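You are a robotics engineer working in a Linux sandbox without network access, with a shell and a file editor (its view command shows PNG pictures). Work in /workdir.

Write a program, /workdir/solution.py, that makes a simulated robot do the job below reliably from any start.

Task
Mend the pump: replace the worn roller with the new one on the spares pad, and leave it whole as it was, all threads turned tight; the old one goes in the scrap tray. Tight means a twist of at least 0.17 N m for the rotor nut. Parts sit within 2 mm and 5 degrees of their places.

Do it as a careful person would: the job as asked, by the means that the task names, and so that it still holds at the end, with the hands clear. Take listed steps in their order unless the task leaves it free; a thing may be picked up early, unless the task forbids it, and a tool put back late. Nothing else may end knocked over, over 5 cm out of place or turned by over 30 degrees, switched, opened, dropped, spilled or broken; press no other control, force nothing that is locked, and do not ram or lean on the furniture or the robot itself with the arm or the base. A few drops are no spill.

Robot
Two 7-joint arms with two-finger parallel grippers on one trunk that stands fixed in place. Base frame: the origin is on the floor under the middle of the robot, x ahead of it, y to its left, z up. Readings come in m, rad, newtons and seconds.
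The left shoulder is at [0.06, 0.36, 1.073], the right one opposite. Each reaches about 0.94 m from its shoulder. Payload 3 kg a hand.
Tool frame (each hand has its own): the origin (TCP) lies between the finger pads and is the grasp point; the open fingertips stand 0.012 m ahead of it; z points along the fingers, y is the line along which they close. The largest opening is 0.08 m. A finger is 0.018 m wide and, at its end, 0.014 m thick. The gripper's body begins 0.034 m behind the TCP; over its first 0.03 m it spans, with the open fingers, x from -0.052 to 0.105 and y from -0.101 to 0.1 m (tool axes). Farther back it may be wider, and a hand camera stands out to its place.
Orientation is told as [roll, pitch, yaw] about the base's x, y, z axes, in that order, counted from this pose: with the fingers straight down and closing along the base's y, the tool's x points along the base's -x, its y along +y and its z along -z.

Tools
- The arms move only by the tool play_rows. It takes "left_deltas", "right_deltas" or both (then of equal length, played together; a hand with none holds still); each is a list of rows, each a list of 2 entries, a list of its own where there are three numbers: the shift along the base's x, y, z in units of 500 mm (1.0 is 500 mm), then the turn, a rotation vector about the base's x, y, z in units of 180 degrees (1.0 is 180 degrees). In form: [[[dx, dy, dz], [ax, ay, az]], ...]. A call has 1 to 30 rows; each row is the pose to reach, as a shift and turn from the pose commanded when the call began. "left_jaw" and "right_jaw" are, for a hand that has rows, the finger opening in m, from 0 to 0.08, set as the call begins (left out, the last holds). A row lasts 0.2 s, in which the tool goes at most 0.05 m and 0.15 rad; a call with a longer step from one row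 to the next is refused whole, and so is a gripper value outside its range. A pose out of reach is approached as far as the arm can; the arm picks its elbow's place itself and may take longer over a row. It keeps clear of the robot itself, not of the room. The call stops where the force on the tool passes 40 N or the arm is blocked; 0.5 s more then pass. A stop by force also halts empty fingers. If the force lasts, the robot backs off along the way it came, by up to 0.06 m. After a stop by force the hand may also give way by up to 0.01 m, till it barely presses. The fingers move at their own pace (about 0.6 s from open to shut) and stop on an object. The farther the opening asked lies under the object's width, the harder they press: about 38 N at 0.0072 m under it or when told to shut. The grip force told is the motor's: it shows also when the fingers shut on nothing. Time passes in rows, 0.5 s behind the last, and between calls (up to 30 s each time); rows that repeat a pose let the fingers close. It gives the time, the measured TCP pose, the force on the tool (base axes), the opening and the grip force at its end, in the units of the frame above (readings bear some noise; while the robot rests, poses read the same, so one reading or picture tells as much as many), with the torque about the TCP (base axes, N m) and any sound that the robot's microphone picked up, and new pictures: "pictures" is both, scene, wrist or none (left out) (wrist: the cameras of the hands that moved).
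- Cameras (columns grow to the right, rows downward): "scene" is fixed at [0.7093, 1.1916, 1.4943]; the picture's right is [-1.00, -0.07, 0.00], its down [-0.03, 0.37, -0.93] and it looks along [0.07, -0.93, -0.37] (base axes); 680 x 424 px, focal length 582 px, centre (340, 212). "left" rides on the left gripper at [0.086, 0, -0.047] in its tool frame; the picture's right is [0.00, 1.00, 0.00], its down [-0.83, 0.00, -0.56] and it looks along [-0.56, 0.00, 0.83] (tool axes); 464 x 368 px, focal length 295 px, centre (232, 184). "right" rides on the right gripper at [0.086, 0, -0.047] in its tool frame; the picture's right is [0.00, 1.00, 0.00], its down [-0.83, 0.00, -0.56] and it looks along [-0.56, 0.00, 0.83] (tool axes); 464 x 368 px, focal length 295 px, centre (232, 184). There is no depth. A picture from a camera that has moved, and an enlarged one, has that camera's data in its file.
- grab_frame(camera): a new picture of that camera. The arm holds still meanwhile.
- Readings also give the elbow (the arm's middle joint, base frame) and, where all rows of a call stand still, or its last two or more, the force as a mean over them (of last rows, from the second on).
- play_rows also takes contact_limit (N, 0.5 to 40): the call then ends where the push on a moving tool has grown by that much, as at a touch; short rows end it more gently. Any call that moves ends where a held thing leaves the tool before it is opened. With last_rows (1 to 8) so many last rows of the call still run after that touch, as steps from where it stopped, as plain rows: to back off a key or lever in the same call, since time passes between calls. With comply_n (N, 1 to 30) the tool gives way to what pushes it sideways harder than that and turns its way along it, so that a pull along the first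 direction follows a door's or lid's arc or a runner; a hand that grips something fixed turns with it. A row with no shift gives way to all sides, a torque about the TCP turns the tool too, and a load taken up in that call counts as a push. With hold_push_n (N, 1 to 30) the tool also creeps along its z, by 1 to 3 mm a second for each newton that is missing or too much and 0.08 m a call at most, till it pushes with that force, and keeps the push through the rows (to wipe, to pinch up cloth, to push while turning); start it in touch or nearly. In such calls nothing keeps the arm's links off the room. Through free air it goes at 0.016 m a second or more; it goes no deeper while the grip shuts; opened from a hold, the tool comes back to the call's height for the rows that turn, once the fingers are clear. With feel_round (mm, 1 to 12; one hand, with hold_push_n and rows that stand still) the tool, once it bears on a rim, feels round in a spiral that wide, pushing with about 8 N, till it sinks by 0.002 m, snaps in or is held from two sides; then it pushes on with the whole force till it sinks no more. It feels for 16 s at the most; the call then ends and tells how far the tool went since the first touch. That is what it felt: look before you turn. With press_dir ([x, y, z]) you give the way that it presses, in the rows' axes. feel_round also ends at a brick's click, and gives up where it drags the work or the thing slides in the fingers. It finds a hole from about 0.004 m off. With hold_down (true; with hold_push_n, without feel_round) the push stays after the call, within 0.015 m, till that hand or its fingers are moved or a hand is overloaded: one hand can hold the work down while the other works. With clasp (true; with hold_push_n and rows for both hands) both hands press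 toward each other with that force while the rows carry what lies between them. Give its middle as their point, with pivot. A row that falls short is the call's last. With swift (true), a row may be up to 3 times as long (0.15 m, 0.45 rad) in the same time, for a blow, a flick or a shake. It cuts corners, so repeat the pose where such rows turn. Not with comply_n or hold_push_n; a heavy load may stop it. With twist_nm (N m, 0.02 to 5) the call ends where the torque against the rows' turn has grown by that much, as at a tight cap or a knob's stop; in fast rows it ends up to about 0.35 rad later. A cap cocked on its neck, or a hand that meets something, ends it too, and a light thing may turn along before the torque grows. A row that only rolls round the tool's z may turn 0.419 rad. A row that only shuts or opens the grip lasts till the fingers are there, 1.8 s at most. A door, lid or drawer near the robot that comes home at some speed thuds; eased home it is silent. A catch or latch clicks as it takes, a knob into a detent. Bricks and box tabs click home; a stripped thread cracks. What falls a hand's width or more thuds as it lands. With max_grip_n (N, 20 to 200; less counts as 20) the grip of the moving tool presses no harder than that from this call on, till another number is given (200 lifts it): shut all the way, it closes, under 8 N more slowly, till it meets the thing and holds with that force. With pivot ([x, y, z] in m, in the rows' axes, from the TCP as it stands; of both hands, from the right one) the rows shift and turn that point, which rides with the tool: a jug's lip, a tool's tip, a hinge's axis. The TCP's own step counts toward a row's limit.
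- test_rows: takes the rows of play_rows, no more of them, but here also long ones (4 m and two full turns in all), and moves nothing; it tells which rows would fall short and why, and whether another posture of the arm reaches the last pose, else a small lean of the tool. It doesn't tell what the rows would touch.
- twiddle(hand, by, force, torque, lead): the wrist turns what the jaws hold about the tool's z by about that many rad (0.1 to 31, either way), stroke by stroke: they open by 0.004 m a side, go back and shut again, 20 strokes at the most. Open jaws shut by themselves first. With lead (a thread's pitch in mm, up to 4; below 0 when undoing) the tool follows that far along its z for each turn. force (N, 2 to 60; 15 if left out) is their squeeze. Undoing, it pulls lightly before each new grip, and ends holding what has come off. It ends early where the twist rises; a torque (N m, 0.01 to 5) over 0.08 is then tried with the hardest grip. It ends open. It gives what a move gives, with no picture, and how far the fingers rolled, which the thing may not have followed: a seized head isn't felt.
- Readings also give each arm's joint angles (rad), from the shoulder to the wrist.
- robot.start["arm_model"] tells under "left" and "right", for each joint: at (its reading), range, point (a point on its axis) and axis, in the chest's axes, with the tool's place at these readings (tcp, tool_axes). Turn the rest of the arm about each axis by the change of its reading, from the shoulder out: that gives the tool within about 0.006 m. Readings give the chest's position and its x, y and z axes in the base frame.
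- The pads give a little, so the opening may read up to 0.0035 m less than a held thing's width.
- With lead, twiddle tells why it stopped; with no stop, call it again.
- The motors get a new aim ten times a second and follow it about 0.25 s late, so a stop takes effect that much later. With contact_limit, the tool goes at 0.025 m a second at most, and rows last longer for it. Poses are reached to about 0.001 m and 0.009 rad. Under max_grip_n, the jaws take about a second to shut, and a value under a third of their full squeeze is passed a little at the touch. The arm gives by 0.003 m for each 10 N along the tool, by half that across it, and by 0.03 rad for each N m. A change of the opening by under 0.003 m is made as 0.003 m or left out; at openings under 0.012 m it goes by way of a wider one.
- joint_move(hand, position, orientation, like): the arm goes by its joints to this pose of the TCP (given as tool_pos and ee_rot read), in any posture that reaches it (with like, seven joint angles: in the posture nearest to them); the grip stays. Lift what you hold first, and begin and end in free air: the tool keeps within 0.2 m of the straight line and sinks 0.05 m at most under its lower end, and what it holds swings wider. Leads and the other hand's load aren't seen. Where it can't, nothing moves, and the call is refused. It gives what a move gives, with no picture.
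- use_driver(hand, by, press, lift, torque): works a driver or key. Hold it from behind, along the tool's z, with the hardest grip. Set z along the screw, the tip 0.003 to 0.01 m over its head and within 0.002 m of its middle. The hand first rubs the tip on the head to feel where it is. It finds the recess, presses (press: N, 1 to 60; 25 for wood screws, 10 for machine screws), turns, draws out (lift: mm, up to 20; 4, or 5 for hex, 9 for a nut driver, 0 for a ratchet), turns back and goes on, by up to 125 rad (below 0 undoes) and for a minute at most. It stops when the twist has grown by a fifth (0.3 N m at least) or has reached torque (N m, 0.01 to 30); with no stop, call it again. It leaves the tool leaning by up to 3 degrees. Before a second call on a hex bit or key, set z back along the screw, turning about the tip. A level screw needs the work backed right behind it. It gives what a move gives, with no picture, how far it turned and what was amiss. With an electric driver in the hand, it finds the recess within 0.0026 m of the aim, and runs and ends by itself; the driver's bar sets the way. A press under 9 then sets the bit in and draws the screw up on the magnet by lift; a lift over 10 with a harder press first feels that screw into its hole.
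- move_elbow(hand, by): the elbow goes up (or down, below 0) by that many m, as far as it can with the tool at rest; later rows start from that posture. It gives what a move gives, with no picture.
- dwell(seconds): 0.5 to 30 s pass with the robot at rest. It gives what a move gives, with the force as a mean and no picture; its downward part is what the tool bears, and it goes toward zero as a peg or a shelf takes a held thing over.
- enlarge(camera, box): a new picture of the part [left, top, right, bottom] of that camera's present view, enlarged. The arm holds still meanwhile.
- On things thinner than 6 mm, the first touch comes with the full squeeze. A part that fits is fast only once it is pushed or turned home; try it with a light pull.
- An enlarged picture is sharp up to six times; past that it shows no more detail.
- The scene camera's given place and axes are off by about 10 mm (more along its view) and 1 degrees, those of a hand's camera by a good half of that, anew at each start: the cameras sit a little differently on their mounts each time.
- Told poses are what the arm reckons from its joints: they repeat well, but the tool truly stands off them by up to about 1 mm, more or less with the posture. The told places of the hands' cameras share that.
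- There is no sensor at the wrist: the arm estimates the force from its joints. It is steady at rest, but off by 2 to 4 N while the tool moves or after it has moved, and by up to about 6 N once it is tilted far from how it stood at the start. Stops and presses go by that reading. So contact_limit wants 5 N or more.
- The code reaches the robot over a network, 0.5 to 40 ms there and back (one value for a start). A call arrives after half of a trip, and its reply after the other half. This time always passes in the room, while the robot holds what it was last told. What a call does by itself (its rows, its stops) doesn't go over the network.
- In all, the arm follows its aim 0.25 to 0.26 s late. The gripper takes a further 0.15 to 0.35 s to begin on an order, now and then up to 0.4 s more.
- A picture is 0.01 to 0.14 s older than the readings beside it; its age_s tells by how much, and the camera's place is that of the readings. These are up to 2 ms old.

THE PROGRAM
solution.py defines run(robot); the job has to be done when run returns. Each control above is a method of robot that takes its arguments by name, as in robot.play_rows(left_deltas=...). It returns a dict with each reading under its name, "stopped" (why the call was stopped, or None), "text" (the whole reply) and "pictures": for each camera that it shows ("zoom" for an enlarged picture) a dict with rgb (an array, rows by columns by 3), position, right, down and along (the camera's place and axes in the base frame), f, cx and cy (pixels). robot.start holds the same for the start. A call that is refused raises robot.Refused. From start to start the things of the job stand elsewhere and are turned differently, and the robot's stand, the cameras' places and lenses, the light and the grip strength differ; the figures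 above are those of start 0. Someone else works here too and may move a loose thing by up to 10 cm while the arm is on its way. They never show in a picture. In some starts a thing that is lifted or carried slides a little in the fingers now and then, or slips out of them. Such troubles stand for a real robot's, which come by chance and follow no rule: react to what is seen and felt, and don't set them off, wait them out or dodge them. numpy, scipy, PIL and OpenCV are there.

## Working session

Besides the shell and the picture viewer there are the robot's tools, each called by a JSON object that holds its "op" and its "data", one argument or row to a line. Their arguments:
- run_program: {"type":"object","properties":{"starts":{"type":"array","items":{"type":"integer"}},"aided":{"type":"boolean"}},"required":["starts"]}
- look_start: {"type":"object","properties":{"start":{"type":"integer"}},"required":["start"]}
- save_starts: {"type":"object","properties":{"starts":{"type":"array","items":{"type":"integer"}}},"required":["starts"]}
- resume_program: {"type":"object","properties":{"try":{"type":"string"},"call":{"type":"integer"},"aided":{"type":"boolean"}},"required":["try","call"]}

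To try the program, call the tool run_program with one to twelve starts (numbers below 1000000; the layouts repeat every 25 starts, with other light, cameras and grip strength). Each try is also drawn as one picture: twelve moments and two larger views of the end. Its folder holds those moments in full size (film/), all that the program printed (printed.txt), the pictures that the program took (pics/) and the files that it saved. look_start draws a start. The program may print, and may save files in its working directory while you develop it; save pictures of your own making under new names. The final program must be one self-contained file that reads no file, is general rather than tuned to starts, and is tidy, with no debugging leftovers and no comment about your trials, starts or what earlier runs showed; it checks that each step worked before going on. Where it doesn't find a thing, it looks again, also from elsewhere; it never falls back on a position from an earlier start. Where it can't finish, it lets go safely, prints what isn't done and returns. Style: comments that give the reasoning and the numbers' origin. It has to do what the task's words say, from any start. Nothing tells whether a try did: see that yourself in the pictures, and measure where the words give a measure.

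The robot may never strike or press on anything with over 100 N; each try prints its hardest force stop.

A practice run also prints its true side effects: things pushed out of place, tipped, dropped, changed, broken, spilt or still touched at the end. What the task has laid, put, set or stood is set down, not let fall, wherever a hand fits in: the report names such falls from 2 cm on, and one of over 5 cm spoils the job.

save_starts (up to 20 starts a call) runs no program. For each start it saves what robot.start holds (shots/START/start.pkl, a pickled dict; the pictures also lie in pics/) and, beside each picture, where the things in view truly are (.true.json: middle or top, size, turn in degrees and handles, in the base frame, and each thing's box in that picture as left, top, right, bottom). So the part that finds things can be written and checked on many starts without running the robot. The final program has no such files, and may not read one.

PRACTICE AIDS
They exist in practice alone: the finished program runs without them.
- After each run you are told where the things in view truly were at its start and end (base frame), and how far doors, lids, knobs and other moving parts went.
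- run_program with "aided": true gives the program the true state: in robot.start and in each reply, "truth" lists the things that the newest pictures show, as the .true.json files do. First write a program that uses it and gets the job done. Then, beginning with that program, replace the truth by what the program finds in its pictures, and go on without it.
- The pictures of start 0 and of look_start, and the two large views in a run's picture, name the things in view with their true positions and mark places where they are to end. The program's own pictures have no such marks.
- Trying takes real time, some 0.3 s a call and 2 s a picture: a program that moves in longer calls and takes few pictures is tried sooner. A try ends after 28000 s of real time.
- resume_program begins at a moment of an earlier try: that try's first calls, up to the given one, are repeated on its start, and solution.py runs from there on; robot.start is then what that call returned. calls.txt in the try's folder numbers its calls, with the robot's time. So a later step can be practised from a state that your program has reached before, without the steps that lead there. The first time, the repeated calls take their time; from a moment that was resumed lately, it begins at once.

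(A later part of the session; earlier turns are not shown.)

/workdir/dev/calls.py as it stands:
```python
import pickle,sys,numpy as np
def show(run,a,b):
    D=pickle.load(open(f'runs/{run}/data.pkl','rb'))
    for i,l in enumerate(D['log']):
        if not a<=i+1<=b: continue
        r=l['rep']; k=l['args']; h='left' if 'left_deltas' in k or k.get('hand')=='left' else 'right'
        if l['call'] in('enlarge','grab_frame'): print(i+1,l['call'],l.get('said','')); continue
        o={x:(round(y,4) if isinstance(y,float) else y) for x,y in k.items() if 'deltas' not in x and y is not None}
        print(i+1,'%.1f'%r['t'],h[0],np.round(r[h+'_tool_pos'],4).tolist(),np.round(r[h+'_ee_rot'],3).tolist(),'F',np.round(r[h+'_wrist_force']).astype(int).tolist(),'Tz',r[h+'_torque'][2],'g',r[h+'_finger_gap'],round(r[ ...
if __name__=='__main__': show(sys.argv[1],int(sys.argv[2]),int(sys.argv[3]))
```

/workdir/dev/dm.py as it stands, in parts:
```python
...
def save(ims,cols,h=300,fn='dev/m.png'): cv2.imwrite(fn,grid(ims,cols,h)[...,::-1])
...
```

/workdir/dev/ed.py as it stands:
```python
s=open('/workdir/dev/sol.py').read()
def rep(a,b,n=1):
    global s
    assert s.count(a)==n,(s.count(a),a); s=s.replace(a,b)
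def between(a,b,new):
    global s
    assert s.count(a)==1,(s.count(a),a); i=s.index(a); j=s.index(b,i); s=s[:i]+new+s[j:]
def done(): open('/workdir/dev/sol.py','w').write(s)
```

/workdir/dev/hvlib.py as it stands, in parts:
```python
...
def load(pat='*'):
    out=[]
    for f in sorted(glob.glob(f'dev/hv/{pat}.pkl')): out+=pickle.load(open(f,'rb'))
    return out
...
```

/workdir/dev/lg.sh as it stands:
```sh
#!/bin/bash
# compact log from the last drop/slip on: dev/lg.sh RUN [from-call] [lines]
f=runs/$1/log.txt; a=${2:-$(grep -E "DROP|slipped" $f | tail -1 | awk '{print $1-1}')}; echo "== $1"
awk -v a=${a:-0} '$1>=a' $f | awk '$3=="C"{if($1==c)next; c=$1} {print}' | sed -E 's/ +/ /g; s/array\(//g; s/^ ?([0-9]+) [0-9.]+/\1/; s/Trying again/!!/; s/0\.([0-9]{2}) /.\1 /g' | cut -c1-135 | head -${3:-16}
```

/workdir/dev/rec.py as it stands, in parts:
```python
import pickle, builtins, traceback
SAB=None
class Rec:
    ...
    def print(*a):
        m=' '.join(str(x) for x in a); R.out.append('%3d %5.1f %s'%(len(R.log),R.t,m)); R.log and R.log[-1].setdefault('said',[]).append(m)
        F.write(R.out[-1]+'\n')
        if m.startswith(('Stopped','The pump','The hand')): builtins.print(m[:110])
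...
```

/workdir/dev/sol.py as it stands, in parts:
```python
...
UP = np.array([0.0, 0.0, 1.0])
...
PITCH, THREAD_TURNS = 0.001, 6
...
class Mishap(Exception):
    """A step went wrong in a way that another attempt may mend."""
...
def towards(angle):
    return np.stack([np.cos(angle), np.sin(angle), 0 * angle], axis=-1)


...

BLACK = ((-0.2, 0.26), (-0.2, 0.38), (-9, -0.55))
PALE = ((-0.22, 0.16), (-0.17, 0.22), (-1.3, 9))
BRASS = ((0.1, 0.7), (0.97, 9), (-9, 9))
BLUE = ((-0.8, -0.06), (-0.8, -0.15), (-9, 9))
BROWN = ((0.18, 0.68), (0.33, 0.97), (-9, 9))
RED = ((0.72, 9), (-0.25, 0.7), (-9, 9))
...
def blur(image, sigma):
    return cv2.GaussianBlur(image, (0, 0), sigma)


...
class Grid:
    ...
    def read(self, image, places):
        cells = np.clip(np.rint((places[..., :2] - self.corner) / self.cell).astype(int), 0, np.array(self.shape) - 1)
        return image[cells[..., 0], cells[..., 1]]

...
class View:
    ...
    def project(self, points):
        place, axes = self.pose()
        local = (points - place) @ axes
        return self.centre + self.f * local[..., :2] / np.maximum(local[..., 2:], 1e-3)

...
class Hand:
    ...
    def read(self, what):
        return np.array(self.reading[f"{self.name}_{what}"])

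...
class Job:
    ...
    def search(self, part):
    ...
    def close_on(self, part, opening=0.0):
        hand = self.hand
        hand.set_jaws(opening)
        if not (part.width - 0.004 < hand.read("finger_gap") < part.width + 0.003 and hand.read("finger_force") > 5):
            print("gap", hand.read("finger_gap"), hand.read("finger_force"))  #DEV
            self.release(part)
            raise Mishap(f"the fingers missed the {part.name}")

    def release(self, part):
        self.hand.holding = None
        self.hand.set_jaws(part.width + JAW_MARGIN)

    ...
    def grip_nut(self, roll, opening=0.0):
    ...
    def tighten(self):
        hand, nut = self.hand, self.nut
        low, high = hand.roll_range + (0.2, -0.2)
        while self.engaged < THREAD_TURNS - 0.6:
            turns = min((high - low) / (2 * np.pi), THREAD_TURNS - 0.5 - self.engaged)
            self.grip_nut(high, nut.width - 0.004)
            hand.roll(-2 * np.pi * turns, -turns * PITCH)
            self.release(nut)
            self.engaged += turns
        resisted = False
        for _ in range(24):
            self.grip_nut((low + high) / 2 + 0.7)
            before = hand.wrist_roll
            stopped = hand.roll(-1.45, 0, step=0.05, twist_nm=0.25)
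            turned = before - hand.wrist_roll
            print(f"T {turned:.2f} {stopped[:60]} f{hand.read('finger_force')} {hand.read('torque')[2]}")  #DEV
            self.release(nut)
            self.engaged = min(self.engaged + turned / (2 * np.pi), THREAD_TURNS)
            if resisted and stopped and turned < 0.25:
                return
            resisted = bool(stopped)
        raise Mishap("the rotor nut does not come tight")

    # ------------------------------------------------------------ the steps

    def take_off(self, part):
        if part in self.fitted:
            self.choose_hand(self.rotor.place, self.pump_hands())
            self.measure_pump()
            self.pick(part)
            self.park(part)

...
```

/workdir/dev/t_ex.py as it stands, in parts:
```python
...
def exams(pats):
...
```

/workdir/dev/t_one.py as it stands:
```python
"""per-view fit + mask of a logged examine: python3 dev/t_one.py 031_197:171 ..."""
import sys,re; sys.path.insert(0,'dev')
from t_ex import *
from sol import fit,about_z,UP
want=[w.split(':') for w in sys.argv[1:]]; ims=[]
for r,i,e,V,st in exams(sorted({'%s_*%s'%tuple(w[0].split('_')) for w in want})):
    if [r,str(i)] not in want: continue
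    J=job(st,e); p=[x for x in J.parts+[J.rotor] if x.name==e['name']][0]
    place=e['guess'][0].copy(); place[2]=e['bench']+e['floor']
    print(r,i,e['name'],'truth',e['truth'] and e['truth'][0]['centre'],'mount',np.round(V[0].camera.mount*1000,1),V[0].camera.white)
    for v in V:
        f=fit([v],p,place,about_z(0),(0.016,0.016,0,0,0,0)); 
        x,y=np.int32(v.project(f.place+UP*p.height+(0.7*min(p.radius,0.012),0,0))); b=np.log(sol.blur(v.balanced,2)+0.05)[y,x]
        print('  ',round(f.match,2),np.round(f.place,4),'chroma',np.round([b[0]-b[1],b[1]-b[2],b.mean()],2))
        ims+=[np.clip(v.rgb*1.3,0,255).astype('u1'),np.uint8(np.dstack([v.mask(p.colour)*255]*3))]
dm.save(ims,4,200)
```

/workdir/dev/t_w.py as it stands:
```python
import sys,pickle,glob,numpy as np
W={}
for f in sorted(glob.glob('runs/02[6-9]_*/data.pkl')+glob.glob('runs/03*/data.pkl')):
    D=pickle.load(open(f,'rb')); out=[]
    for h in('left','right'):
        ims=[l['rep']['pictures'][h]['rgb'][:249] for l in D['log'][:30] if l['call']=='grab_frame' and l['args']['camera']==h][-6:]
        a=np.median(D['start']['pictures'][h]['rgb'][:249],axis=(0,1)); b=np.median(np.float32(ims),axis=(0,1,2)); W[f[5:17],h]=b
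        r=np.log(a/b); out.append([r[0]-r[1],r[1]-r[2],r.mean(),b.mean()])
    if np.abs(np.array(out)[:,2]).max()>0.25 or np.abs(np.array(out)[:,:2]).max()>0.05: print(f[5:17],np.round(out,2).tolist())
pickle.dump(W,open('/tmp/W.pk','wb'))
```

```bash
cd /workdir; python3 dev/calls.py 032_start203 299 321 | cut -c1-175; echo; python3 dev/calls.py 032_start209 444 471 | grep -E "0.25\]|\[0.0\]" | cut -c1-175; python3 dev/t_one.py 032_207:247 032_210:252
```

```text
299 522.8 l [0.7032, 0.1198, 0.9913] [0.003, 0.007, -1.332] F [1, -3, 0] Tz 0.06 g 0.0246 20 []  
300 523.9 l [0.7038, 0.122, 0.9911] [0.003, 0.007, -1.323] F [1, 0, 0] Tz -0.02 g 0.0354 0 [0.035]  
301 524.9 l [0.7038, 0.1219, 0.9911] [0.002, 0.003, -0.522] F [0, 0, 1] Tz 0.08 g 0.0354 0 []  
302 525.6 l [0.7024, 0.1217, 0.9922] [0.002, 0.005, -0.531] F [2, 0, 0] Tz 0.22 g 0.0354 0 [12]  
303 526.3 l [0.703, 0.1212, 0.9921] [0.0, -0.003, -0.522] F [1, 1, 0] Tz 0.1 g 0.0354 0 [12]  
304 527.7 l [0.7028, 0.1209, 0.9922] [0.0, -0.003, -0.522] F [1, 0, 0] Tz 0.19 g 0.0237 35 [0.0]  
305 534.0 l [0.703, 0.121, 0.9919] [0.0, -0.003, -1.974] F [1, -1, 0] Tz 0.01 g 0.0237 35 [0.25]  
306 535.1 l [0.703, 0.121, 0.992] [0.0, -0.003, -1.972] F [0, -1, 0] Tz 0.04 g 0.0348 0 [0.035]  
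307 536.5 l [0.7033, 0.1205, 0.9929] [0.0, -0.005, -0.548] F [0, 0, 0] Tz 0.19 g 0.0348 0 []  
308 537.2 l [0.7027, 0.122, 0.9908] [-0.005, 0.003, -0.557] F [0, 0, 0] Tz 0.15 g 0.0348 0 [12]  
309 538.0 l [0.7029, 0.1224, 0.9919] [0.005, 0.002, -0.548] F [0, 0, 0] Tz -0.14 g 0.0348 0 [12]  
310 538.7 l [0.7029, 0.1207, 0.9918] [-0.004, 0.004, -0.548] F [0, 0, 0] Tz -0.08 g 0.0348 0 [12]  
311 540.0 l [0.7029, 0.1207, 0.9918] [-0.004, 0.004, -0.547] F [0, 0, 0] Tz -0.1 g 0.024 36 [0.0]  
312 541.1 l [0.7029, 0.1207, 0.9917] [-0.003, 0.004, -0.611] F [0, 0, 0] Tz 0.04 g 0.024 35 [0.25] d): the torque grew by the amount asked; the comm 
313 542.4 l [0.703, 0.1207, 0.9917] [-0.003, 0.004, -0.611] F [0, 1, 0] Tz 0.03 g 0.0351 0 [0.035]  
314 543.2 l [0.703, 0.1209, 0.9917] [-0.004, 0.002, -0.491] F [0, 1, 0] Tz -0.03 g 0.0351 0 []  
315 543.9 l [0.703, 0.1207, 0.9917] [-0.004, 0.002, -0.492] F [0, 1, 0] Tz -0.04 g 0.0351 0 [12]  
316 544.6 l [0.7027, 0.1222, 0.9916] [0.005, 0.0, -0.492] F [0, 1, 0] Tz 0.01 g 0.0351 0 [12]  
317 545.4 l [0.7027, 0.122, 0.9915] [0.005, 0.0, -0.492] F [0, 1, 0] Tz 0.0 g 0.0351 0 [12]  
318 546.7 l [0.7035, 0.1208, 0.9928] [-0.005, 0.001, -0.494] F [2, -1, 0] Tz -0.03 g 0.0237 35 [0.0]  
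319 548.2 l [0.7034, 0.1208, 0.9928] [-0.005, -0.002, -0.644] F [0, -1, 0] Tz 0.01 g 0.0237 35 [0.25] d): the torque grew by the amount asked; the comm 
320 549.4 l [0.7034, 0.1208, 0.9928] [-0.005, -0.002, -0.649] F [0, 0, 0] Tz 0.06 g 0.0345 0 [0.035]  
321 550.3 l [0.703, 0.1209, 1.0231] [0.003, 0.0, -0.64] F [0, 0, 0] Tz 0.13 g 0.0345 0 []  

448 752.2 l [0.7026, 0.0703, 0.9916] [0.007, -0.003, -0.696] F [2, 1, 0] Tz -0.09 g 0.024 43 [0.0]  
449 758.3 l [0.7028, 0.0704, 0.9915] [0.004, 0.0, -1.504] F [1, 0, 0] Tz 0.07 g 0.024 43 [0.25] nd): the torque grew by the amount asked; the com 
455 764.2 l [0.7035, 0.0694, 0.9899] [0.002, 0.0, -0.7] F [0, -2, 0] Tz 0.05 g 0.0236 43 [0.0]  
456 774.1 l [0.7024, 0.0694, 0.9898] [-0.001, -0.002, -2.15] F [-2, -4, 0] Tz 0.08 g 0.0236 43 [0.25]  
462 780.2 l [0.7028, 0.0698, 0.9913] [0.002, -0.002, -0.721] F [0, 0, 0] Tz 0.08 g 0.0239 43 [0.0]  
463 786.8 l [0.7028, 0.0698, 0.9913] [0.0, -0.004, -1.903] F [2, 0, 0] Tz -0.12 g 0.0238 43 [0.25] nd): the torque grew by the amount asked; the com 
469 792.7 l [0.7029, 0.07, 0.99] [0.0, 0.0, -0.697] F [2, 2, -1] Tz 0.09 g 0.0236 44 [0.0]  
470 793.5 l [0.7029, 0.07, 0.99] [0.0, -0.002, -0.713] F [1, 1, 0] Tz -0.02 g 0.0236 43 [0.25] d): the torque grew by the amount asked; the comm 
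032_207 247 rotor nut truth [0.658, 0.141, 0.88] mount [ 0.8  5.6  4.8  1.4  7.6 12.6] [94. 71. 59.]
   0.9 [0.6574 0.1396 0.8733] chroma [ 0.11  1.41 -0.68]
   0.48 [0.6581 0.1389 0.8733] chroma [ 0.08  1.2  -0.44]
032_210 252 rotor nut truth [0.736, 0.151, 0.877] mount [ 2.4  5.3 -8.7  6.7  1.7 -0.4] [99. 88. 72.]
   1.0 [0.7364 0.1515 0.8703] chroma [ 0.28  1.25 -0.68]
   0.36 [0.736  0.1512 0.8703] chroma [ 0.22  0.99 -0.04]
```

View /workdir/dev/m.png

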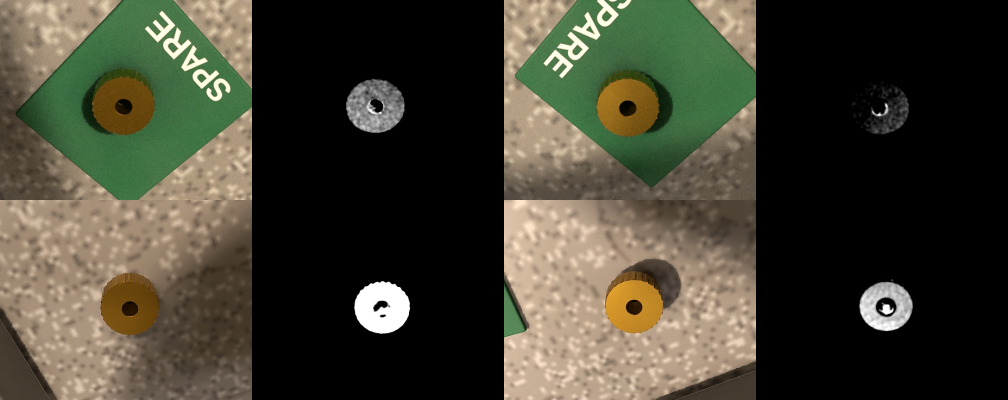

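```bash
cd /workdir; cat dev/tw.py | head -30; cat > dev/t_t.py <<'E'
import sys,pickle,glob,re,numpy as np
for f in sorted(sum((glob.glob('runs/%s_*/data.pkl'%a) for a in sys.argv[1:]),[])):
    D=pickle.load(open(f,'rb')); o=[]; end=None; G={}
    for l in D['log']:
        for s in l.get('said',[]):
            if s.startswith('T '): w=s.split(); o.append(w[1]+'*'*('stopped' in s)+'(%+.2f)'%float(w[-1])); F=w[-2]
            if s.startswith('G rotor'): G[s.split()[2]]=float(s.split()[3])
        if o and l['call']=='enlarge' and end is None:
            t=[t for t in l['rep'].get('truth') or [] if t['name']=='rotor nut']
            if t: end=t[0]['yaw'],t[0]['centre'][2]
    if o and 'nut' in G: print(f[5:8],f[14:17],F,end,'%.1f'%((G['nut']-G['plate'])*1000),*o)
E
python3 dev/t_t.py 030 031 032
```

```text
import pickle,sys,numpy as np
for run in sys.argv[1:]:
    D=pickle.load(open(f'runs/{run}/data.pkl','rb')); L=D['log']; print(run)
    for i,l in enumerate(L):
        r=l['rep']; k=l['args']
        if l['call']=='twiddle':
            h=k['hand']; print('  ',i+1,r['t'],h[0],r[h+'_tool_pos'],r[h+'_ee_rot'][2],'j7',r[h+'_joint angles'][6],'Tz',r[h+'_torque'][2],'g',r[h+'_finger_gap'],[x for x in r['text'].split('\n') if not x.startswith(('left','right','chest','t:'))])
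        if l['call']=='play_rows' and k.get('twist_nm'):
            h='left' if 'left_deltas' in k else 'right'; print('  ',i+1,'stroke',r[h+'_tool_pos'][2],'Tz',r[h+'_torque'][2],'f',r[h+'_finger_force'],'F',r[h+'_wrist_force'],(r['stopped'] or '')[20:60])
030 175 f44.3 (169.0, 0.984) 13.9 1.39(-0.07) 1.39(-0.12) 0.92*(-0.20) 0.06*(-0.05)
030 178 f37.1 (168.0, 0.984) 14.0 1.38(+0.20) 1.38(+0.21) 0.89*(+0.07) 0.00*(+0.01)
030 182 f33.5 (-5.0, 0.984) 13.4 1.38(-0.13) 1.38(-0.08) 0.74*(-0.28) 0.25*(-0.22) 0.03*(-0.18)
030 184 f34.7 (-140.0, 0.984) 14.0 1.36(-0.24) 1.36(+0.05) 0.99*(-0.03) 0.02*(-0.15)
030 185 f37.9 (177.0, 0.984) 13.9 1.36(-0.21) 1.37(-0.09) 0.63*(-0.11) 0.05*(-0.15)
030 186 f37.2 (97.0, 0.984) 14.3 1.38(+0.01) 1.38(+0.15) 1.05*(+0.15) 0.02*(-0.13)
030 187 f34.8 (161.0, 0.984) 14.0 1.37(-0.13) 1.38(-0.14) 0.39*(-0.08) 0.08*(-0.21)
030 188 f43.5 (156.0, 0.984) 14.2 1.38(+0.02) 1.37(-0.01) 0.84*(+0.02) 0.17*(-0.08)
030 189 f38.8 (176.0, 0.984) 14.2 1.38(-0.04) 1.37(-0.08) 0.72*(+0.04) 0.17*(-0.11)
030 190 f44.5 (171.0, 0.984) 13.8 1.38(-0.09) 1.38*(+0.18) 0.72*(-0.04) 0.36*(+0.01) 0.02*(-0.11)
031 179 f34.4 (166.0, 0.984) 14.3 1.38(-0.02) 1.38(-0.08) 0.75*(-0.08) 0.10*(-0.22)
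031 183 f35.4 (146.0, 0.984) 14.1 1.38(-0.12) 1.37(-0.08) 0.72*(-0.16) 0.04*(-0.14)
031 191 f44.6 (159.0, 0.984) 14.0 1.37(-0.03) 1.37(-0.04) 0.72*(-0.18) 0.44*(-0.12) 0.02*(-0.01)
031 192 f32.8 (173.0, 0.984) 13.8 1.37(-0.12) 1.37(-0.12) 0.64*(-0.19) 0.05*(-0.17)
031 193 f38.9 (174.0, 0.984) 14.1 1.40(+0.02) 1.39(+0.09) 0.79*(-0.01) 0.11*(-0.11)
031 194 f34.0 (148.0, 0.984) 13.9 1.39(+0.02) 1.38(+0.02) 0.69*(-0.08) 0.25*(-0.17) 0.05*(-0.16)
031 195 f41.3 (165.0, 0.984) 14.1 1.37(+0.01) 1.38(+0.10) 0.78*(-0.04) 0.11*(-0.18)
031 196 f33.1 (167.0, 0.984) 13.9 1.37(+0.07) 1.37(-0.16) 0.37*(-0.02) 0.37*(-0.33) 0.01*(-0.06)
031 198 f39.9 (166.0, 0.984) 14.0 1.38(+0.07) 1.38(+0.07) 0.62*(+0.05) 0.48*(-0.14) 0.01*(-0.15)
031 199 f40.3 (163.0, 0.984) 13.9 1.37(+0.16) 1.37(+0.14) 0.72*(-0.03) 0.34*(-0.09) 0.02*(+0.11)
031 200 f39.6 (176.0, 0.984) 14.0 1.39(+0.17) 1.40(+0.15) 0.83*(+0.09) 0.03*(+0.24)
032 200 f40.4 (170.0, 0.984) 13.8 1.40(+0.30) 1.39(+0.29) 1.00*(+0.08) 0.01*(+0.08)
032 201 f32.3 (161.0, 0.984) 14.0 1.37(+0.00) 1.37(+0.05) 0.46*(-0.03) 0.05*(-0.41)
032 202 f34.8 (169.0, 0.984) 14.1 1.39(-0.10) 1.39(-0.03) 0.61*(+0.02) 0.51*(-0.10) 0.03*(-0.15)
032 203 f34.8 (-81.0, 0.985) 14.3 1.38(+0.01) 0.06*(+0.04) 0.14*(+0.01)
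032 204 f36.6 (159.0, 0.984) 13.8 1.38(-0.16) 1.38(-0.13) 0.83*(-0.18) 0.16*(-0.28)
032 205 f42.2 (169.0, 0.984) 14.2 1.37(-0.08) 0.40*(+0.01) 1.37(+0.08) 0.12*(+0.04) 0.50*(-0.14) 0.02*(-0.18)
032 206 f44.0 (-178.0, 0.984) 14.0 1.37(+0.09) 1.37(+0.13) 0.26*(+0.10) 0.22*(-0.04)
032 208 f33.1 (159.0, 0.984) 14.0 1.38(+0.09) 1.37(+0.05) 0.56*(+0.03) 0.03*(+0.07)
032 209 f42.8 (64.0, 0.984) 13.7 0.77*(+0.07) 1.37(+0.08) 1.12*(-0.12) 0.02*(-0.02)
```

```bash
cd /workdir; cat > solution.py <<'E'
import numpy as np
def run(robot):
    def roll(a,n,**k): return robot.play_rows(left_deltas=[[[0,0,0],[0,0,a*(i+1)/n/np.pi]] for i in range(n)],**k)
    def truth():
        T={t['name']:t for t in robot.grab_frame(camera='left')['truth']}; return T['rotor nut']['yaw'],T['rotor nut']['centre'],T['rotor plate']['yaw']
    print(truth())
    for F in [20,20,20,20,25,25,30,30,30,35,35,200,200]:
        a=roll(0,2,left_jaw=0.0,max_grip_n=F)
        b=roll(-1.45,15); c=roll(0,3)
        roll(0,2,left_jaw=0.035); roll(1.45,4)
        print(F,a['left_finger_force'],a['left_finger_gap'],'Tz',a['left_torque'][2],b['left_torque'][2],c['left_torque'][2],b.get('heard'),b['stopped'],*truth())
E
```

```text
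(no output)
```

{"op": "resume_program", "data": {
  "try": "032_start203",
  "call": 320,
  "aided": true
}}

```text
start 203: the program ran to its end; ended at 668 s after 79 calls; force stops 0; side effects: none; picture: runs/033_start203/film.png
truly, at the start (base frame, m): roller middle [0.717, 0.144, 0.947], turned -90.0 degrees; roller middle [0.717, 0.096, 0.947], turned -90.0 degrees; roller middle [0.786, 0.242, 0.884], turned 120.0 degrees; rotor plate middle [0.696, 0.12, 0.969], turned -90.0 degrees; rotor nut middle [0.703, 0.12, 0.984], turned -90.0 degrees; pump guard middle [0.703, 0.12, 0.972], turned -90.0 degrees; worn roller middle [0.675, 0.12, 0.947], turned -90.0 degrees; scrap top [0.668, -0.08, 0.874], turned -90.0 degrees; spares pad middle [0.658, 0.3, 0.871], turned -90.0 degrees; scrap tray middle [0.668, -0.08, 0.882], turned -90.0 degrees
truly, at the end (base frame, m): roller middle [0.716, 0.144, 0.947], turned -90.0 degrees; roller middle [0.674, 0.12, 0.947], turned -150.0 degrees; rotor plate middle [0.695, 0.12, 0.969], turned -90.0 degrees; rotor nut middle [0.703, 0.12, 0.984], turned 164.0 degrees; pump guard middle [0.8, 0.436, 0.922], turned -90.0 degrees; worn roller middle [0.669, -0.08, 0.888], turned -90.0 degrees; scrap top [0.668, -0.08, 0.874], turned -90.0 degrees; peristaltic pump middle [0.695, 0.12, 0.93], turned -90.0 degrees; spares pad middle [0.658, 0.3, 0.871], turned -90.0 degrees; scrap tray middle [0.668, -0.08, 0.882], turned -90.0 degrees; leaflet middle [1.003, 0.267, 1.003], turned -85.0 degrees
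truly, parts that move: left lab cupboard door turns from 0 (shut) to 108 (open) degrees: 0 at the start, 0 to 0 on the way, 0 at the end; right lab cupboard door turns from 0 (shut) to 108 (open) degrees: 0 at the start, 0 to 0 on the way, 0 at the end
(-82.0, [0.703, 0.12, 0.985], -90.0)
20 17.3 0.0237 Tz 0.06 0.09 0.07 None None -165.0 [0.703, 0.12, 0.984] -90.0
20 20.4 0.0243 Tz 0.09 0.17 0.1 None None 174.0 [0.703, 0.12, 0.984] -90.0
20 20.5 0.0243 Tz 0.17 0.16 0.1 None None 174.0 [0.703, 0.12, 0.984] -90.0
20 20.2 0.0243 Tz 0.05 0.21 0.14 None None 173.0 [0.703, 0.12, 0.984] -90.0
25 23.0 0.0243 Tz 0.08 0.03 0.07 None None 172.0 [0.703, 0.12, 0.984] -90.0
25 23.7 0.0243 Tz 0.1 0.17 0.12 None None 172.0 [0.703, 0.12, 0.984] -90.0
30 26.8 0.0243 Tz 0.06 0.45 0.32 None None 170.0 [0.703, 0.12, 0.984] -90.0
30 27.1 0.0243 Tz 0.1 0.33 0.15 None None 169.0 [0.703, 0.12, 0.984] -90.0
30 27.7 0.0243 Tz 0.11 0.24 0.14 None None 168.0 [0.703, 0.12, 0.984] -90.0
35 34.9 0.024 Tz 0.08 0.4 0.31 None None 166.0 [0.703, 0.12, 0.984] -90.0
35 34.7 0.024 Tz 0.12 0.46 0.33 None None 165.0 [0.703, 0.12, 0.984] -90.0
200 35.3 0.024 Tz 0.06 0.36 0.36 None None 165.0 [0.703, 0.12, 0.984] -90.0
200 34.9 0.0237 Tz 0.2 0.26 0.13 None None 164.0 [0.703, 0.12, 0.984] -90.0
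```

```bash
cd /workdir; cat > solution.py <<'E'
import numpy as np
def run(robot):
    def roll(a,n,**k): return robot.play_rows(left_deltas=[[[0,0,0],[0,0,a*(i+1)/n/np.pi]] for i in range(n)],**k)
    def truth():
        T={t['name']:t for t in robot.grab_frame(camera='left')['truth']}; return T['rotor nut']['yaw'],T['rotor plate']['yaw']
    roll(0,2,left_jaw=0.0,max_grip_n=20); roll(-2.2,15); roll(0,2,left_jaw=0.035); roll(2.2,6)
    for F in [0,20,0,28,0,200]:
        T=[];G=[]
        for k in range(4):
            if F: roll(0,2,left_jaw=0.0,max_grip_n=F)
            for j in range(6):
                r=roll(-0.35,4); T.append(r['left_torque'][2]); G.append(r['left_finger_force'])
            roll(0,2,left_jaw=0.035); roll(2.1,6)
        print(F,'grip %.1f Tz %.3f sd %.3f'%(np.mean(G),np.mean(T),np.std(T)),*truth())
E
```

```text
(no output)
```

{"op": "resume_program", "data": {
  "try": "032_start203",
  "call": 320,
  "aided": true
}}

```text
start 203: the program ran to its end; ended at 839 s after 214 calls; force stops 0; side effects: none; picture: runs/034_start203/film.png
truly, at the start (base frame, m): roller middle [0.717, 0.144, 0.947], turned -90.0 degrees; roller middle [0.717, 0.096, 0.947], turned -90.0 degrees; roller middle [0.786, 0.242, 0.884], turned 120.0 degrees; rotor plate middle [0.696, 0.12, 0.969], turned -90.0 degrees; rotor nut middle [0.703, 0.12, 0.984], turned -90.0 degrees; pump guard middle [0.703, 0.12, 0.972], turned -90.0 degrees; worn roller middle [0.675, 0.12, 0.947], turned -90.0 degrees; scrap top [0.668, -0.08, 0.874], turned -90.0 degrees; spares pad middle [0.658, 0.3, 0.871], turned -90.0 degrees; scrap tray middle [0.668, -0.08, 0.882], turned -90.0 degrees
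truly, at the end (base frame, m): roller middle [0.716, 0.144, 0.947], turned -90.0 degrees; roller middle [0.674, 0.12, 0.947], turned -150.0 degrees; rotor plate middle [0.695, 0.12, 0.969], turned -91.0 degrees; rotor nut middle [0.703, 0.12, 0.984], turned 161.0 degrees; pump guard middle [0.8, 0.436, 0.922], turned -90.0 degrees; worn roller middle [0.669, -0.08, 0.888], turned -90.0 degrees; scrap top [0.668, -0.08, 0.874], turned -90.0 degrees; peristaltic pump middle [0.695, 0.12, 0.93], turned -90.0 degrees; spares pad middle [0.658, 0.3, 0.871], turned -90.0 degrees; scrap tray middle [0.668, -0.08, 0.882], turned -90.0 degrees; leaflet middle [1.003, 0.267, 1.003], turned -85.0 degrees
0 grip 0.1 Tz 0.065 sd 0.068 175.0 -90.0
20 grip 19.8 Tz 0.215 sd 0.134 171.0 -90.0
0 grip 0.1 Tz 0.119 sd 0.073 171.0 -90.0
28 grip 26.7 Tz 0.235 sd 0.110 166.0 -90.0
0 grip 0.1 Tz 0.110 sd 0.076 166.0 -90.0
200 grip 35.1 Tz 0.292 sd 0.138 161.0 -91.0
```

```bash
cd /workdir; grep " T " runs/032_start206/log.txt | tail -1; cat > solution.py <<'E'
import numpy as np
def run(robot):
    def roll(a,n,**k): return robot.play_rows(left_deltas=[[[0,0,0],[0,0,a*(i+1)/n/np.pi]] for i in range(n)],**k)
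    def truth():
        T={t['name']:t for t in robot.grab_frame(camera='left')['truth']}; return T['rotor nut']['yaw'],T['rotor plate']['yaw'],T['rotor nut']['centre'][:2]
    roll(0,2,left_jaw=0.035); print(truth())
    for F,n in [(30,15),(30,15),(36,15),(36,15),(40,15),(40,15),(200,15),(200,15),(200,15),(200,4),(200,4)]:
        a=roll(0,2,left_jaw=0.0,max_grip_n=F)
        b=roll(-1.45,n)
        roll(0,2,left_jaw=0.035); roll(1.45,4)
        print(F,b['left_finger_force'],'Tz',a['left_torque'][2],b['left_torque'][2],b.get('heard'),b['stopped'],*truth())
    for grip in (0,35):
      o=[]
      for T in (0.1,0.15,0.2,0.25,0.3,0.35,0.4,0.45,0.5):
        n=0
        for k in range(4):
            if grip: roll(0,2,left_jaw=0.0,max_grip_n=grip)
            y=roll(0,1)['left_ee_rot'][2]; r=roll(-0.7,14,twist_nm=T); n+=bool(r['stopped'])
            roll(y-r['left_ee_rot'][2],4) if not grip else (roll(0,2,left_jaw=0.035),roll(y-r['left_ee_rot'][2],4))
        o.append((T,n))
      print(grip,o)
    print(truth())
E
```

```text
338 581.9 T 0.22 stopped in row 6 (left hand): the torque grew by the amount  f44.0 -0.04
```

{"op": "resume_program", "data": {
  "try": "032_start206",
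  "call": 339,
  "aided": true
}}

```text
start 206: the program ran to its end; ended at 1089 s after 346 calls; force stops 0; side effects: none; picture: runs/035_start206/film.png
truly, at the start (base frame, m): roller middle [0.767, 0.144, 0.947], turned -90.0 degrees; roller middle [0.767, 0.096, 0.947], turned -90.0 degrees; roller middle [0.665, 0.224, 0.884], turned 156.0 degrees; rotor plate middle [0.746, 0.12, 0.969], turned -90.0 degrees; rotor nut middle [0.753, 0.12, 0.984], turned -90.0 degrees; pump guard middle [0.753, 0.12, 0.972], turned -90.0 degrees; worn roller middle [0.725, 0.12, 0.947], turned -90.0 degrees; scrap top [0.718, -0.08, 0.874], turned -90.0 degrees; scrap tray middle [0.718, -0.08, 0.882], turned -90.0 degrees; spares pad middle [0.708, 0.3, 0.871], turned -90.0 degrees
truly, at the end (base frame, m): roller middle [0.767, 0.144, 0.947], turned -90.0 degrees; roller middle [0.725, 0.12, 0.947], turned -174.0 degrees; rotor plate middle [0.745, 0.12, 0.969], turned -90.0 degrees; rotor nut middle [0.753, 0.12, 0.984], turned 152.0 degrees; worn roller middle [0.721, -0.08, 0.888], turned -90.0 degrees; scrap top [0.718, -0.08, 0.874], turned -90.0 degrees; peristaltic pump middle [0.745, 0.12, 0.93], turned -90.0 degrees; scrap tray middle [0.718, -0.08, 0.882], turned -90.0 degrees; leaflet middle [1.008, 0.155, 1.003], turned -71.0 degrees
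truly, parts that move: left lab cupboard door turns from 0 (shut) to 108 (open) degrees: 0 at the start, 0 to 0 on the way, 0 at the end; right lab cupboard door turns from 0 (shut) to 108 (open) degrees: 0 at the start, 0 to 0 on the way, 0 at the end
(-178.0, -90.0, [0.753, 0.12])
30 24.7 Tz -0.03 0.34 None None 169.0 -90.0 [0.753, 0.12]
30 24.4 Tz 0.1 0.23 None None 168.0 -90.0 [0.753, 0.12]
36 32.4 Tz 0.02 0.38 None None 165.0 -90.0 [0.753, 0.12]
36 32.9 Tz 0.07 0.35 None None 164.0 -90.0 [0.753, 0.12]
40 43.8 Tz 0.03 0.2 None None 159.0 -90.0 [0.753, 0.12]
40 43.9 Tz 0.15 0.06 None None 158.0 -90.0 [0.753, 0.12]
200 43.9 Tz -0.08 0.19 None None 158.0 -90.0 [0.753, 0.12]
200 43.7 Tz 0.0 0.03 None None 157.0 -90.0 [0.753, 0.12]
200 44.1 Tz 0.27 0.06 None None 156.0 -90.0 [0.753, 0.12]
200 43.6 Tz 0.03 0.11 None None 155.0 -90.0 [0.753, 0.12]
200 43.8 Tz 0.09 0.1 None None 154.0 -90.0 [0.753, 0.12]
0 [(0.1, 3), (0.15, 1), (0.2, 0), (0.25, 0), (0.3, 0), (0.35, 0), (0.4, 0), (0.45, 0), (0.5, 0)]
35 [(0.1, 4), (0.15, 4), (0.2, 4), (0.25, 4), (0.3, 4), (0.35, 4), (0.4, 4), (0.45, 2), (0.5, 3)]
(152.0, -90.0, [0.753, 0.12])
```

```bash
cd /workdir; cat > /tmp/e.py <<'E'
exec(open('/workdir/dev/ed.py').read())
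between("        resisted = False\n        for _ in range(24):","    # ------------------------------------------------------------ the steps",'''        resisted = False
        for _ in range(8):
            self.grip_nut(high - 0.8)
            hand.roll(-2.8, 0, step=0.1)
            stopped = hand.roll(-0.7, 0, step=0.05, twist_nm=0.25)
            print(f"T {0:.2f} {stopped[:60]} f{hand.read('finger_force')} {hand.read('torque')[2]}")  #DEV
            self.release(nut)
            self.engaged = THREAD_TURNS
            if resisted and stopped:
                return
            resisted = bool(stopped)
        raise Mishap("the rotor nut does not come tight")

''')
rep("""            hand.roll(-2.8, 0, step=0.1)
""","""            hand.roll(-2.8, 0, step=0.1)
            self.release(nut)
            self.close_on(nut)
""")
done()
E
python3 /tmp/e.py; sed -i 's/\]\[-6:\]/][-8:]/' dev/t_w.py; python3 dev/t_w.py >/dev/null 2>&1; cat > dev/t_chroma2.py <<'E'
import sys,pickle; sys.path.insert(0,'dev')
from t_ex import *
from sol import UP,towards
W=pickle.load(open('/tmp/W.pk','rb')); S={}
geo={'guard':(0.007,0.052),'rotor nut':(0.008,0.007),'rotor plate':(0.02,-0.003),'worn roller':(0.007,0.014),'new roller':(0.007,0.014)}
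for r,i,e,V,st in exams(['02[6-9]_*','03[0-2]_*']):
    if not e['truth'] or e['name'] not in geo: continue
    T=e['truth'][0]; P=np.array(T['centre'])
    if T['tilt']>3 or np.linalg.norm(P[:2]-e['guess'][0][:2])>0.02: continue
    for v in V:
        h=min(('left','right'),key=lambda h:abs(np.log(np.median(st['pictures'][h]['rgb'][:249],axis=(0,1))/v.camera.white)).sum()) if r<'032' else None
        if h: v.camera.white=W[r[:4]+'start'+r[4:],h]
        rr,z=geo[e['name']]; b=np.log(sol.blur(v.balanced,np.sqrt(v.f/300))+0.05)
        p=np.clip(np.int32(v.project(P+rr*towards(np.arange(12)*.52)+z*UP)),0,[463,367]); c=np.median(b[p[:,1],p[:,0]],axis=0)
        S.setdefault(e['name'],[]).append([c[0]-c[1],c[1]-c[2],c.mean()])
for k,v in sorted(S.items()):
    v=np.array(v); print('%-14s %4d'%(k,len(v)),*[np.round(np.percentile(v[:,i],[0,2,10,50,98,100]),2) for i in range(3)])
E
python3 dev/t_chroma2.py
```

```text
guard           138 [-0.11 -0.1  -0.05  0.03  0.13  0.16] [-0.09 -0.08 -0.05  0.04  0.16  0.21] [-1.73 -1.55 -1.46 -1.19 -0.64 -0.61]
new roller      154 [-0.18 -0.16 -0.14  0.02  0.06  0.1 ] [-0.06 -0.06 -0.04  0.01  0.06  0.08] [-0.15  0.07  0.15  0.35  1.02  1.09]
rotor nut       162 [0.05 0.09 0.13 0.28 0.38 0.44] [0.96 0.98 1.06 1.36 1.64 1.83] [-1.41 -1.25 -1.04 -0.7   0.07  0.17]
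rotor plate     122 [-0.53 -0.52 -0.5  -0.37 -0.22 -0.14] [-0.55 -0.53 -0.5  -0.44 -0.32 -0.28] [-0.79 -0.77 -0.7  -0.31  0.07  0.18]
worn roller     130 [0.2  0.22 0.24 0.27 0.45 0.49] [0.36 0.4  0.42 0.44 0.61 0.65] [-1.07 -1.01 -0.84 -0.14  0.09  0.14]
```

```bash
cd /workdir; cat > /tmp/e.py <<'E'
exec(open('/workdir/dev/ed.py').read())
rep("BLACK = ((-0.2, 0.26), (-0.2, 0.38), (-9, -0.55))","BLACK = ((-0.25, 0.3), (-0.22, 0.42), (-9, -0.5))")
rep("PALE = ((-0.22, 0.16), (-0.17, 0.22), (-1.3, 9))","PALE = ((-0.28, 0.18), (-0.17, 0.22), (-1.3, 9))")
rep("BRASS = ((0.1, 0.7), (0.97, 9), (-9, 9))","BRASS = ((-0.1, 0.7), (0.8, 9), (-9, 9))")
rep("BROWN = ((0.18, 0.68), (0.33, 0.97), (-9, 9))","BROWN = ((0.1, 0.7), (0.25, 1.0), (-9, 9))")
done()
E
cp dev/sol.py /tmp/sol_032b.py; python3 /tmp/e.py; dev/lg.sh 032_start197 262 60 | cut -c1-120
```

```text
== 032_start197
262 E rotor nut 90:25/56:18 ([0.7574, 0.2925, 0.8806]), [0., 0., 1.]))
262 true [0.757, 0.292, 0.88] tilt 0 yaw 111.0 ok
262 P rotor nut [0.757 0.292 0.888] [10. 0. 0.] cost .28 0.28
265 M rotor nut [0.7574 0.2925 0.8736] d[0. 0.1] yaw -1.450 q0.91
271 !!: the rotor nut slipped out of the fingers.
279 C rotor nut [.76 0.295 0.871] 0.26
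283 E rotor nut 54:23/41:19 48:24/35:19 27:13/48:12 43:17/35:24 48:19/63:24 61:22/37:17 ([0.7578, 0.2939, 0.8806]), [0.,
283 true [0.758, 0.294, 0.88] tilt 0 yaw 116.0 ok
283 P rotor nut [0.758 0.294 0.888] [10. 0. 0.] cost .28 0.28
286 M rotor nut [0.7583 0.2942 0.8736] d[0.5 0.3] yaw -1.711 q0.94
291 !!: the rotor nut slipped out of the fingers.
303 E rotor nut 0:11/0:10 0:13/0:14 0:14/0:13 0:14/0:13 0:11/0:12 0:12/0:12 False
303 true [0.768, 0.226, 0.877] tilt 180 yaw -97.0 REJECTED
307 E rotor nut 0:3/0:1 0:13/0:13 0:13/0:14 0:13/0:11 0:12/0:16 0:11/0:12 False
307 true [0.768, 0.226, 0.877] tilt 180 yaw -97.0 REJECTED
327 C rotor nut [0.766 0.229 0.871] 0.34
331 E rotor nut 80:22/83:28 ([0.768 , 0.2268, 0.8776]), [-0., 0., -1.]))
331 true [0.768, 0.226, 0.877] tilt 180 yaw -97.0 ok
331 P rotor nut [.77 0.235 0.886] [74. 45. 0.] cost 3.17 3.17
335 M rotor nut [0.7675 0.2262 0.8846] d[-0.5 -0.6] yaw -1.711 q0.25
335 !!: the rotor nut is no longer where it was.
340 E rotor nut 80:21/81:27 ([0.7683, 0.2269, 0.8776]), [-0., 0., -1.]))
340 true [0.768, 0.226, 0.877] tilt 180 yaw -97.0 ok
340 P rotor nut [0.771 0.235 0.886] [74. 45. 0.] cost 3.17 3.17
344 M rotor nut [0.7675 0.2265 0.8846] d[-0.8 -0.4] yaw -1.711 q0.25
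350 P rotor nut [0.842 0.326 0.885] [0. 0. 0.] cost .21 0.21
350 P rotor nut [0.837 0.322 0.894] [ 40. -35. -0.] cost 2.41 2.61
352 !!: the rotor nut slipped out of the fingers.
360 C rotor nut [0.916 0.458 0.871] 0.17
364 E rotor nut 31:14/33:16 38:16/39:17 69:21/51:17 58:20/52:17 32:18/40:15 51:17/60:20 ([0.9118, .46 , 0.881 ]), [ 0.95
364 true [0.91, 0.459, 0.882] tilt 90 yaw -109.0 ok
364 !!: there is no room for the hand at the rotor nut.
364 P rotor nut [0.908 0.459 0.905] [-170. 20. 0.] cost .41 0.41
374 E rotor nut 28:11/26:16 46:15/32:17 77:25/62:19 68:23/57:19 38:18/44:15 49:16/41:18 ([0.9104, 0.4601, 0.8824]), [ 0.
374 true [0.911, 0.46, 0.882] tilt 90 yaw -108.0 ok
374 !!: there is no room for the hand at the rotor nut.
374 P rotor nut [0.906 0.459 0.906] [-170. 20. 0.] cost .41 0.41
384 E rotor nut 26:10/26:16 52:15/36:18 72:23/52:15 29:15/39:14 40:10/42:13 24:12/34:17 ([0.9107, 0.4602, 0.8827]), [ 0.
384 true [0.911, 0.46, 0.882] tilt 90 yaw -107.0 ok
384 !!: there is no room for the hand at the rotor nut.
384 P rotor nut [0.907 .46 0.907] [-170. 20. 0.] cost .41 0.41
394 E rotor nut 8:9/22:9 42:15/36:18 82:25/76:19 ([0.9118, 0.4601, 0.8828]), [ 0.96, -0.27, -0. ]))
394 true [0.911, 0.46, 0.882] tilt 90 yaw -105.0 ok
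394 !!: there is no room for the hand at the rotor nut.
394 P rotor nut [0.908 0.459 0.907] [-170. 20. 0.] cost .41 0.41
404 E rotor nut 31:9/29:14 44:15/45:19 42:17/48:13 39:15/58:14 42:11/27:15 44:17/45:19 ([0.9108, 0.4604, 0.8882]), [ 0.9
404 true [0.912, 0.46, 0.882] tilt 90 yaw -103.0 ok
404 P rotor nut [0.908 0.458 0.896] [166. 12. -22.] cost 2.36 2.36
407 M rotor nut [0.8996 0.4649 0.8873] d[-4.4 3. ] yaw -0.041 q0.44
407 !!: the rotor nut is no longer where it was.
413 E rotor nut 36:11/10:14 35:17/43:21 85:25/75:20 ([0.913 , 0.4601, 0.8806]), [ 0.98, -0.21, -0.02]))
413 true [0.912, 0.46, 0.882] tilt 90 yaw -103.0 ok
413 !!: there is no room for the hand at the rotor nut.
413 P rotor nut [0.909 0.459 0.905] [-170. 20. 0.] cost .41 0.41
423 E rotor nut 37:14/29:15 40:16/36:19 66:20/64:17 42:18/43:16 28:15/41:10 32:16/31:16 ([0.9143, 0.4591, 0.8817]), [ 0.
423 true [0.912, 0.46, 0.882] tilt 90 yaw -101.0 ok
423 !!: there is no room for the hand at the rotor nut.
423 P rotor nut [.91 0.458 0.906] [-170. 20. 0.] cost .41 0.41
433 E rotor nut 10:10/22:10 41:15/42:11 66:21/58:16 36:18/33:14 33:17/41:18 43:17/43:15 ([0.9149, 0.4583, 0.8806]), [ 0.
433 true [0.912, 0.459, 0.882] tilt 90 yaw -101.0 ok
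```

```bash
cd /workdir; python3 - <<'E'
import pickle,sys; sys.path.insert(0,'dev'); import dm
D=pickle.load(open('runs/032_start197/data.pkl','rb'))
L=D['log']; ims=[]
for i,l in enumerate(L):
    if i>350 and i<366 and l['call'] in('grab_frame','enlarge'): ims.append(list(l['rep']['pictures'].values())[0]['rgb'])
dm.save(ims,5,220)
E
```

```text
(no output)
```

View /workdir/dev/m.png

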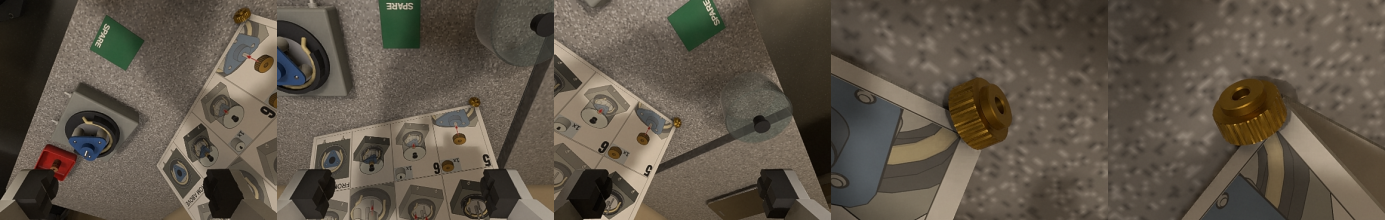

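```bash
cd /workdir; python3 dev/calls.py 032_start197 364 371 | cut -c1-170; python3 dev/calls.py 032_start197 349 353 | cut -c1-170; cat > dev/t_sl.py <<'E'
import sys,pickle,glob,re,numpy as np
n=0
for f in sorted(sum((glob.glob('runs/%s_*/data.pkl'%a) for a in sys.argv[1:]),[])):
    if 'SAB=None' not in open(f.replace('data.pkl','solution.py')).read(): continue
    L=pickle.load(open(f,'rb'))['log']; o=[]; n+=1
    for i,l in enumerate(L):
        for s in l.get('said',[]):
            m=re.search(r'the (?:rotor |new )?(.*) slipped',s)
            if m:
                h='left' if 'left_deltas' in l['args'] else 'right'; r=l['rep']
                j=max(k for k in range(i) if L[k]['args'].get(h+'_jaw')==0); g=L[j]['rep']
                d=np.array(r[h+'_tool_pos'])-g[h+'_tool_pos']
                T=[x['exam']['truth'][0] for x in L[i:i+80] if 'exam' in x and x['exam']['truth'] and m[1] in x['exam']['name']][:1]
                o.append('%s t%.0f up%.0f side%.0f -> %s'%(m[1],r['t']-g['t'],d[2]*1e3,np.hypot(*d[:2])*1e3,T and (T[0]['tilt'],round(np.hypot(*(np.array(T[0]['centre'])-r[h+'_tool_pos'])[:2])*1e3))))
    if o: print(f[5:8],f[14:17],'; '.join(o))
print(n)
E
python3 dev/t_sl.py 02[4-9] 03[0-2]
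```

```text
364 enlarge ['E rotor nut 31:14/33:16 38:16/39:17 69:21/51:17 58:20/52:17 32:18/40:15 51:17/60:20 (array([0.9118, 0.46  , 0.881 ]), array([ 0.95, -0.31, -0.01]))', '   tr
365 631.1 l [0.9076, 0.459, 1.0213] [-0.002, 0.348, -2.972] F [-2, 1, 2] Tz -0.1 g 0.0118 0 [0.012]  
366 635.7 l [0.9075, 0.4594, 0.9191] [0.0, 0.348, -2.96] F [-3, 1, 0] Tz -0.08 g 0.0118 0 [12]  
367 639.0 l [0.9076, 0.4584, 0.9059] [0.0, 0.351, -2.966] F [-2, -1, 1] Tz 0.04 g 0.0118 0 [7] nd): the force on the tool changed by as much as  
368 641.9 l [0.868, 0.4594, 0.9055] [0.0, 0.351, -2.966] F [-3, -1, 2] Tz 0.01 g 0.0118 0 [12]  
369 643.0 l [0.8672, 0.4598, 1.0207] [0.002, 0.349, -2.965] F [-2, 0, 1] Tz 0.03 g 0.0118 0 []  
370 648.9 l [0.8486, 0.4549, 1.0229] [-0.007, -0.059, 0.297] F [-2, 0, -3] Tz 0.09 g 0.08 0 [0.08]  
371 650.5 l [0.8451, 0.4557, 1.0206] [-0.009, -0.002, 0.798] F [-2, 1, 0] Tz 0.06 g 0.08 0 [0.08]  
349 600.1 l [0.7714, 0.2348, 0.8866] [-0.004, 0.787, 1.281] F [0, 2, 0] Tz 0.09 g 0.023 42 [0.0]  
350 602.0 l [0.7706, 0.235, 1.024] [0.004, 0.789, 1.294] F [0, -1, -2] Tz -0.12 g 0.023 42 []  
351 605.6 l [0.8376, 0.321, 1.026] [-0.005, -0.615, 0.698] F [-3, -1, 2] Tz -0.06 g 0.023 43 []  
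352 607.0 l [0.8372, 0.3217, 0.9987] [-0.003, -0.614, 0.7] F [-2, 1, 3] Tz -0.05 g 0.0 31 [12] d): the held thing left the tool; the commanded p thud
353 608.6 l [0.8372, 0.3217, 0.9986] [-0.003, -0.614, 0.7] F [-3, 1, 3] Tz -0.04 g 0.035 0 [0.035]  
025 159 roller t10 up18 side1 -> (0, 4)
026 155 guard t6 up85 side349 -> (0, 120)
026 163 worn roller t1 up38 side0 -> (0, 1)
026 164 guard t1 up39 side0 -> (0, 1); guard t6 up85 side352 -> (0, 29)
026 167 nut t2 up112 side1 -> (170, 46)
026 170 roller t1 up67 side1 -> (90, 16)
027 164 nut t10 up24 side91 -> (0, 52); guard t4 up135 side116 -> (0, 25)
027 175 guard t1 up34 side0 -> (0, 2)
027 178 roller t2 up134 side0 -> (0, 8)
027 179 plate t10 up-73 side194 -> (0, 7); guard t2 up136 side1 -> (0, 46); guard t2 up113 side1 -> (0, 16)
027 180 nut t9 up24 side65 -> (90, 23); guard t2 up136 side0 -> (0, 54)
030 179 nut t1 up76 side1 -> (180, 40)
030 182 guard t1 up35 side0 -> (0, 1)
030 186 guard t1 up34 side1 -> (0, 1); nut t8 up24 side2 -> (0, 2)
031 196 plate t1 up69 side1 -> (0, 6)
031 198 guard t7 up86 side374 -> (0, 19)
032 197 nut t1 up69 side1 -> (0, 2); nut t2 up135 side1 -> (180, 69); nut t7 up112 side109 -> (90, 155)
032 205 guard t10 up8 side344 -> (0, 47); nut t8 up24 side3 -> (0, 3)
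032 209 nut t2 up120 side1 -> (0, 1); nut t1 up91 side0 -> (90, 226); nut t2 up87 side0 -> (0, 23)
71
```

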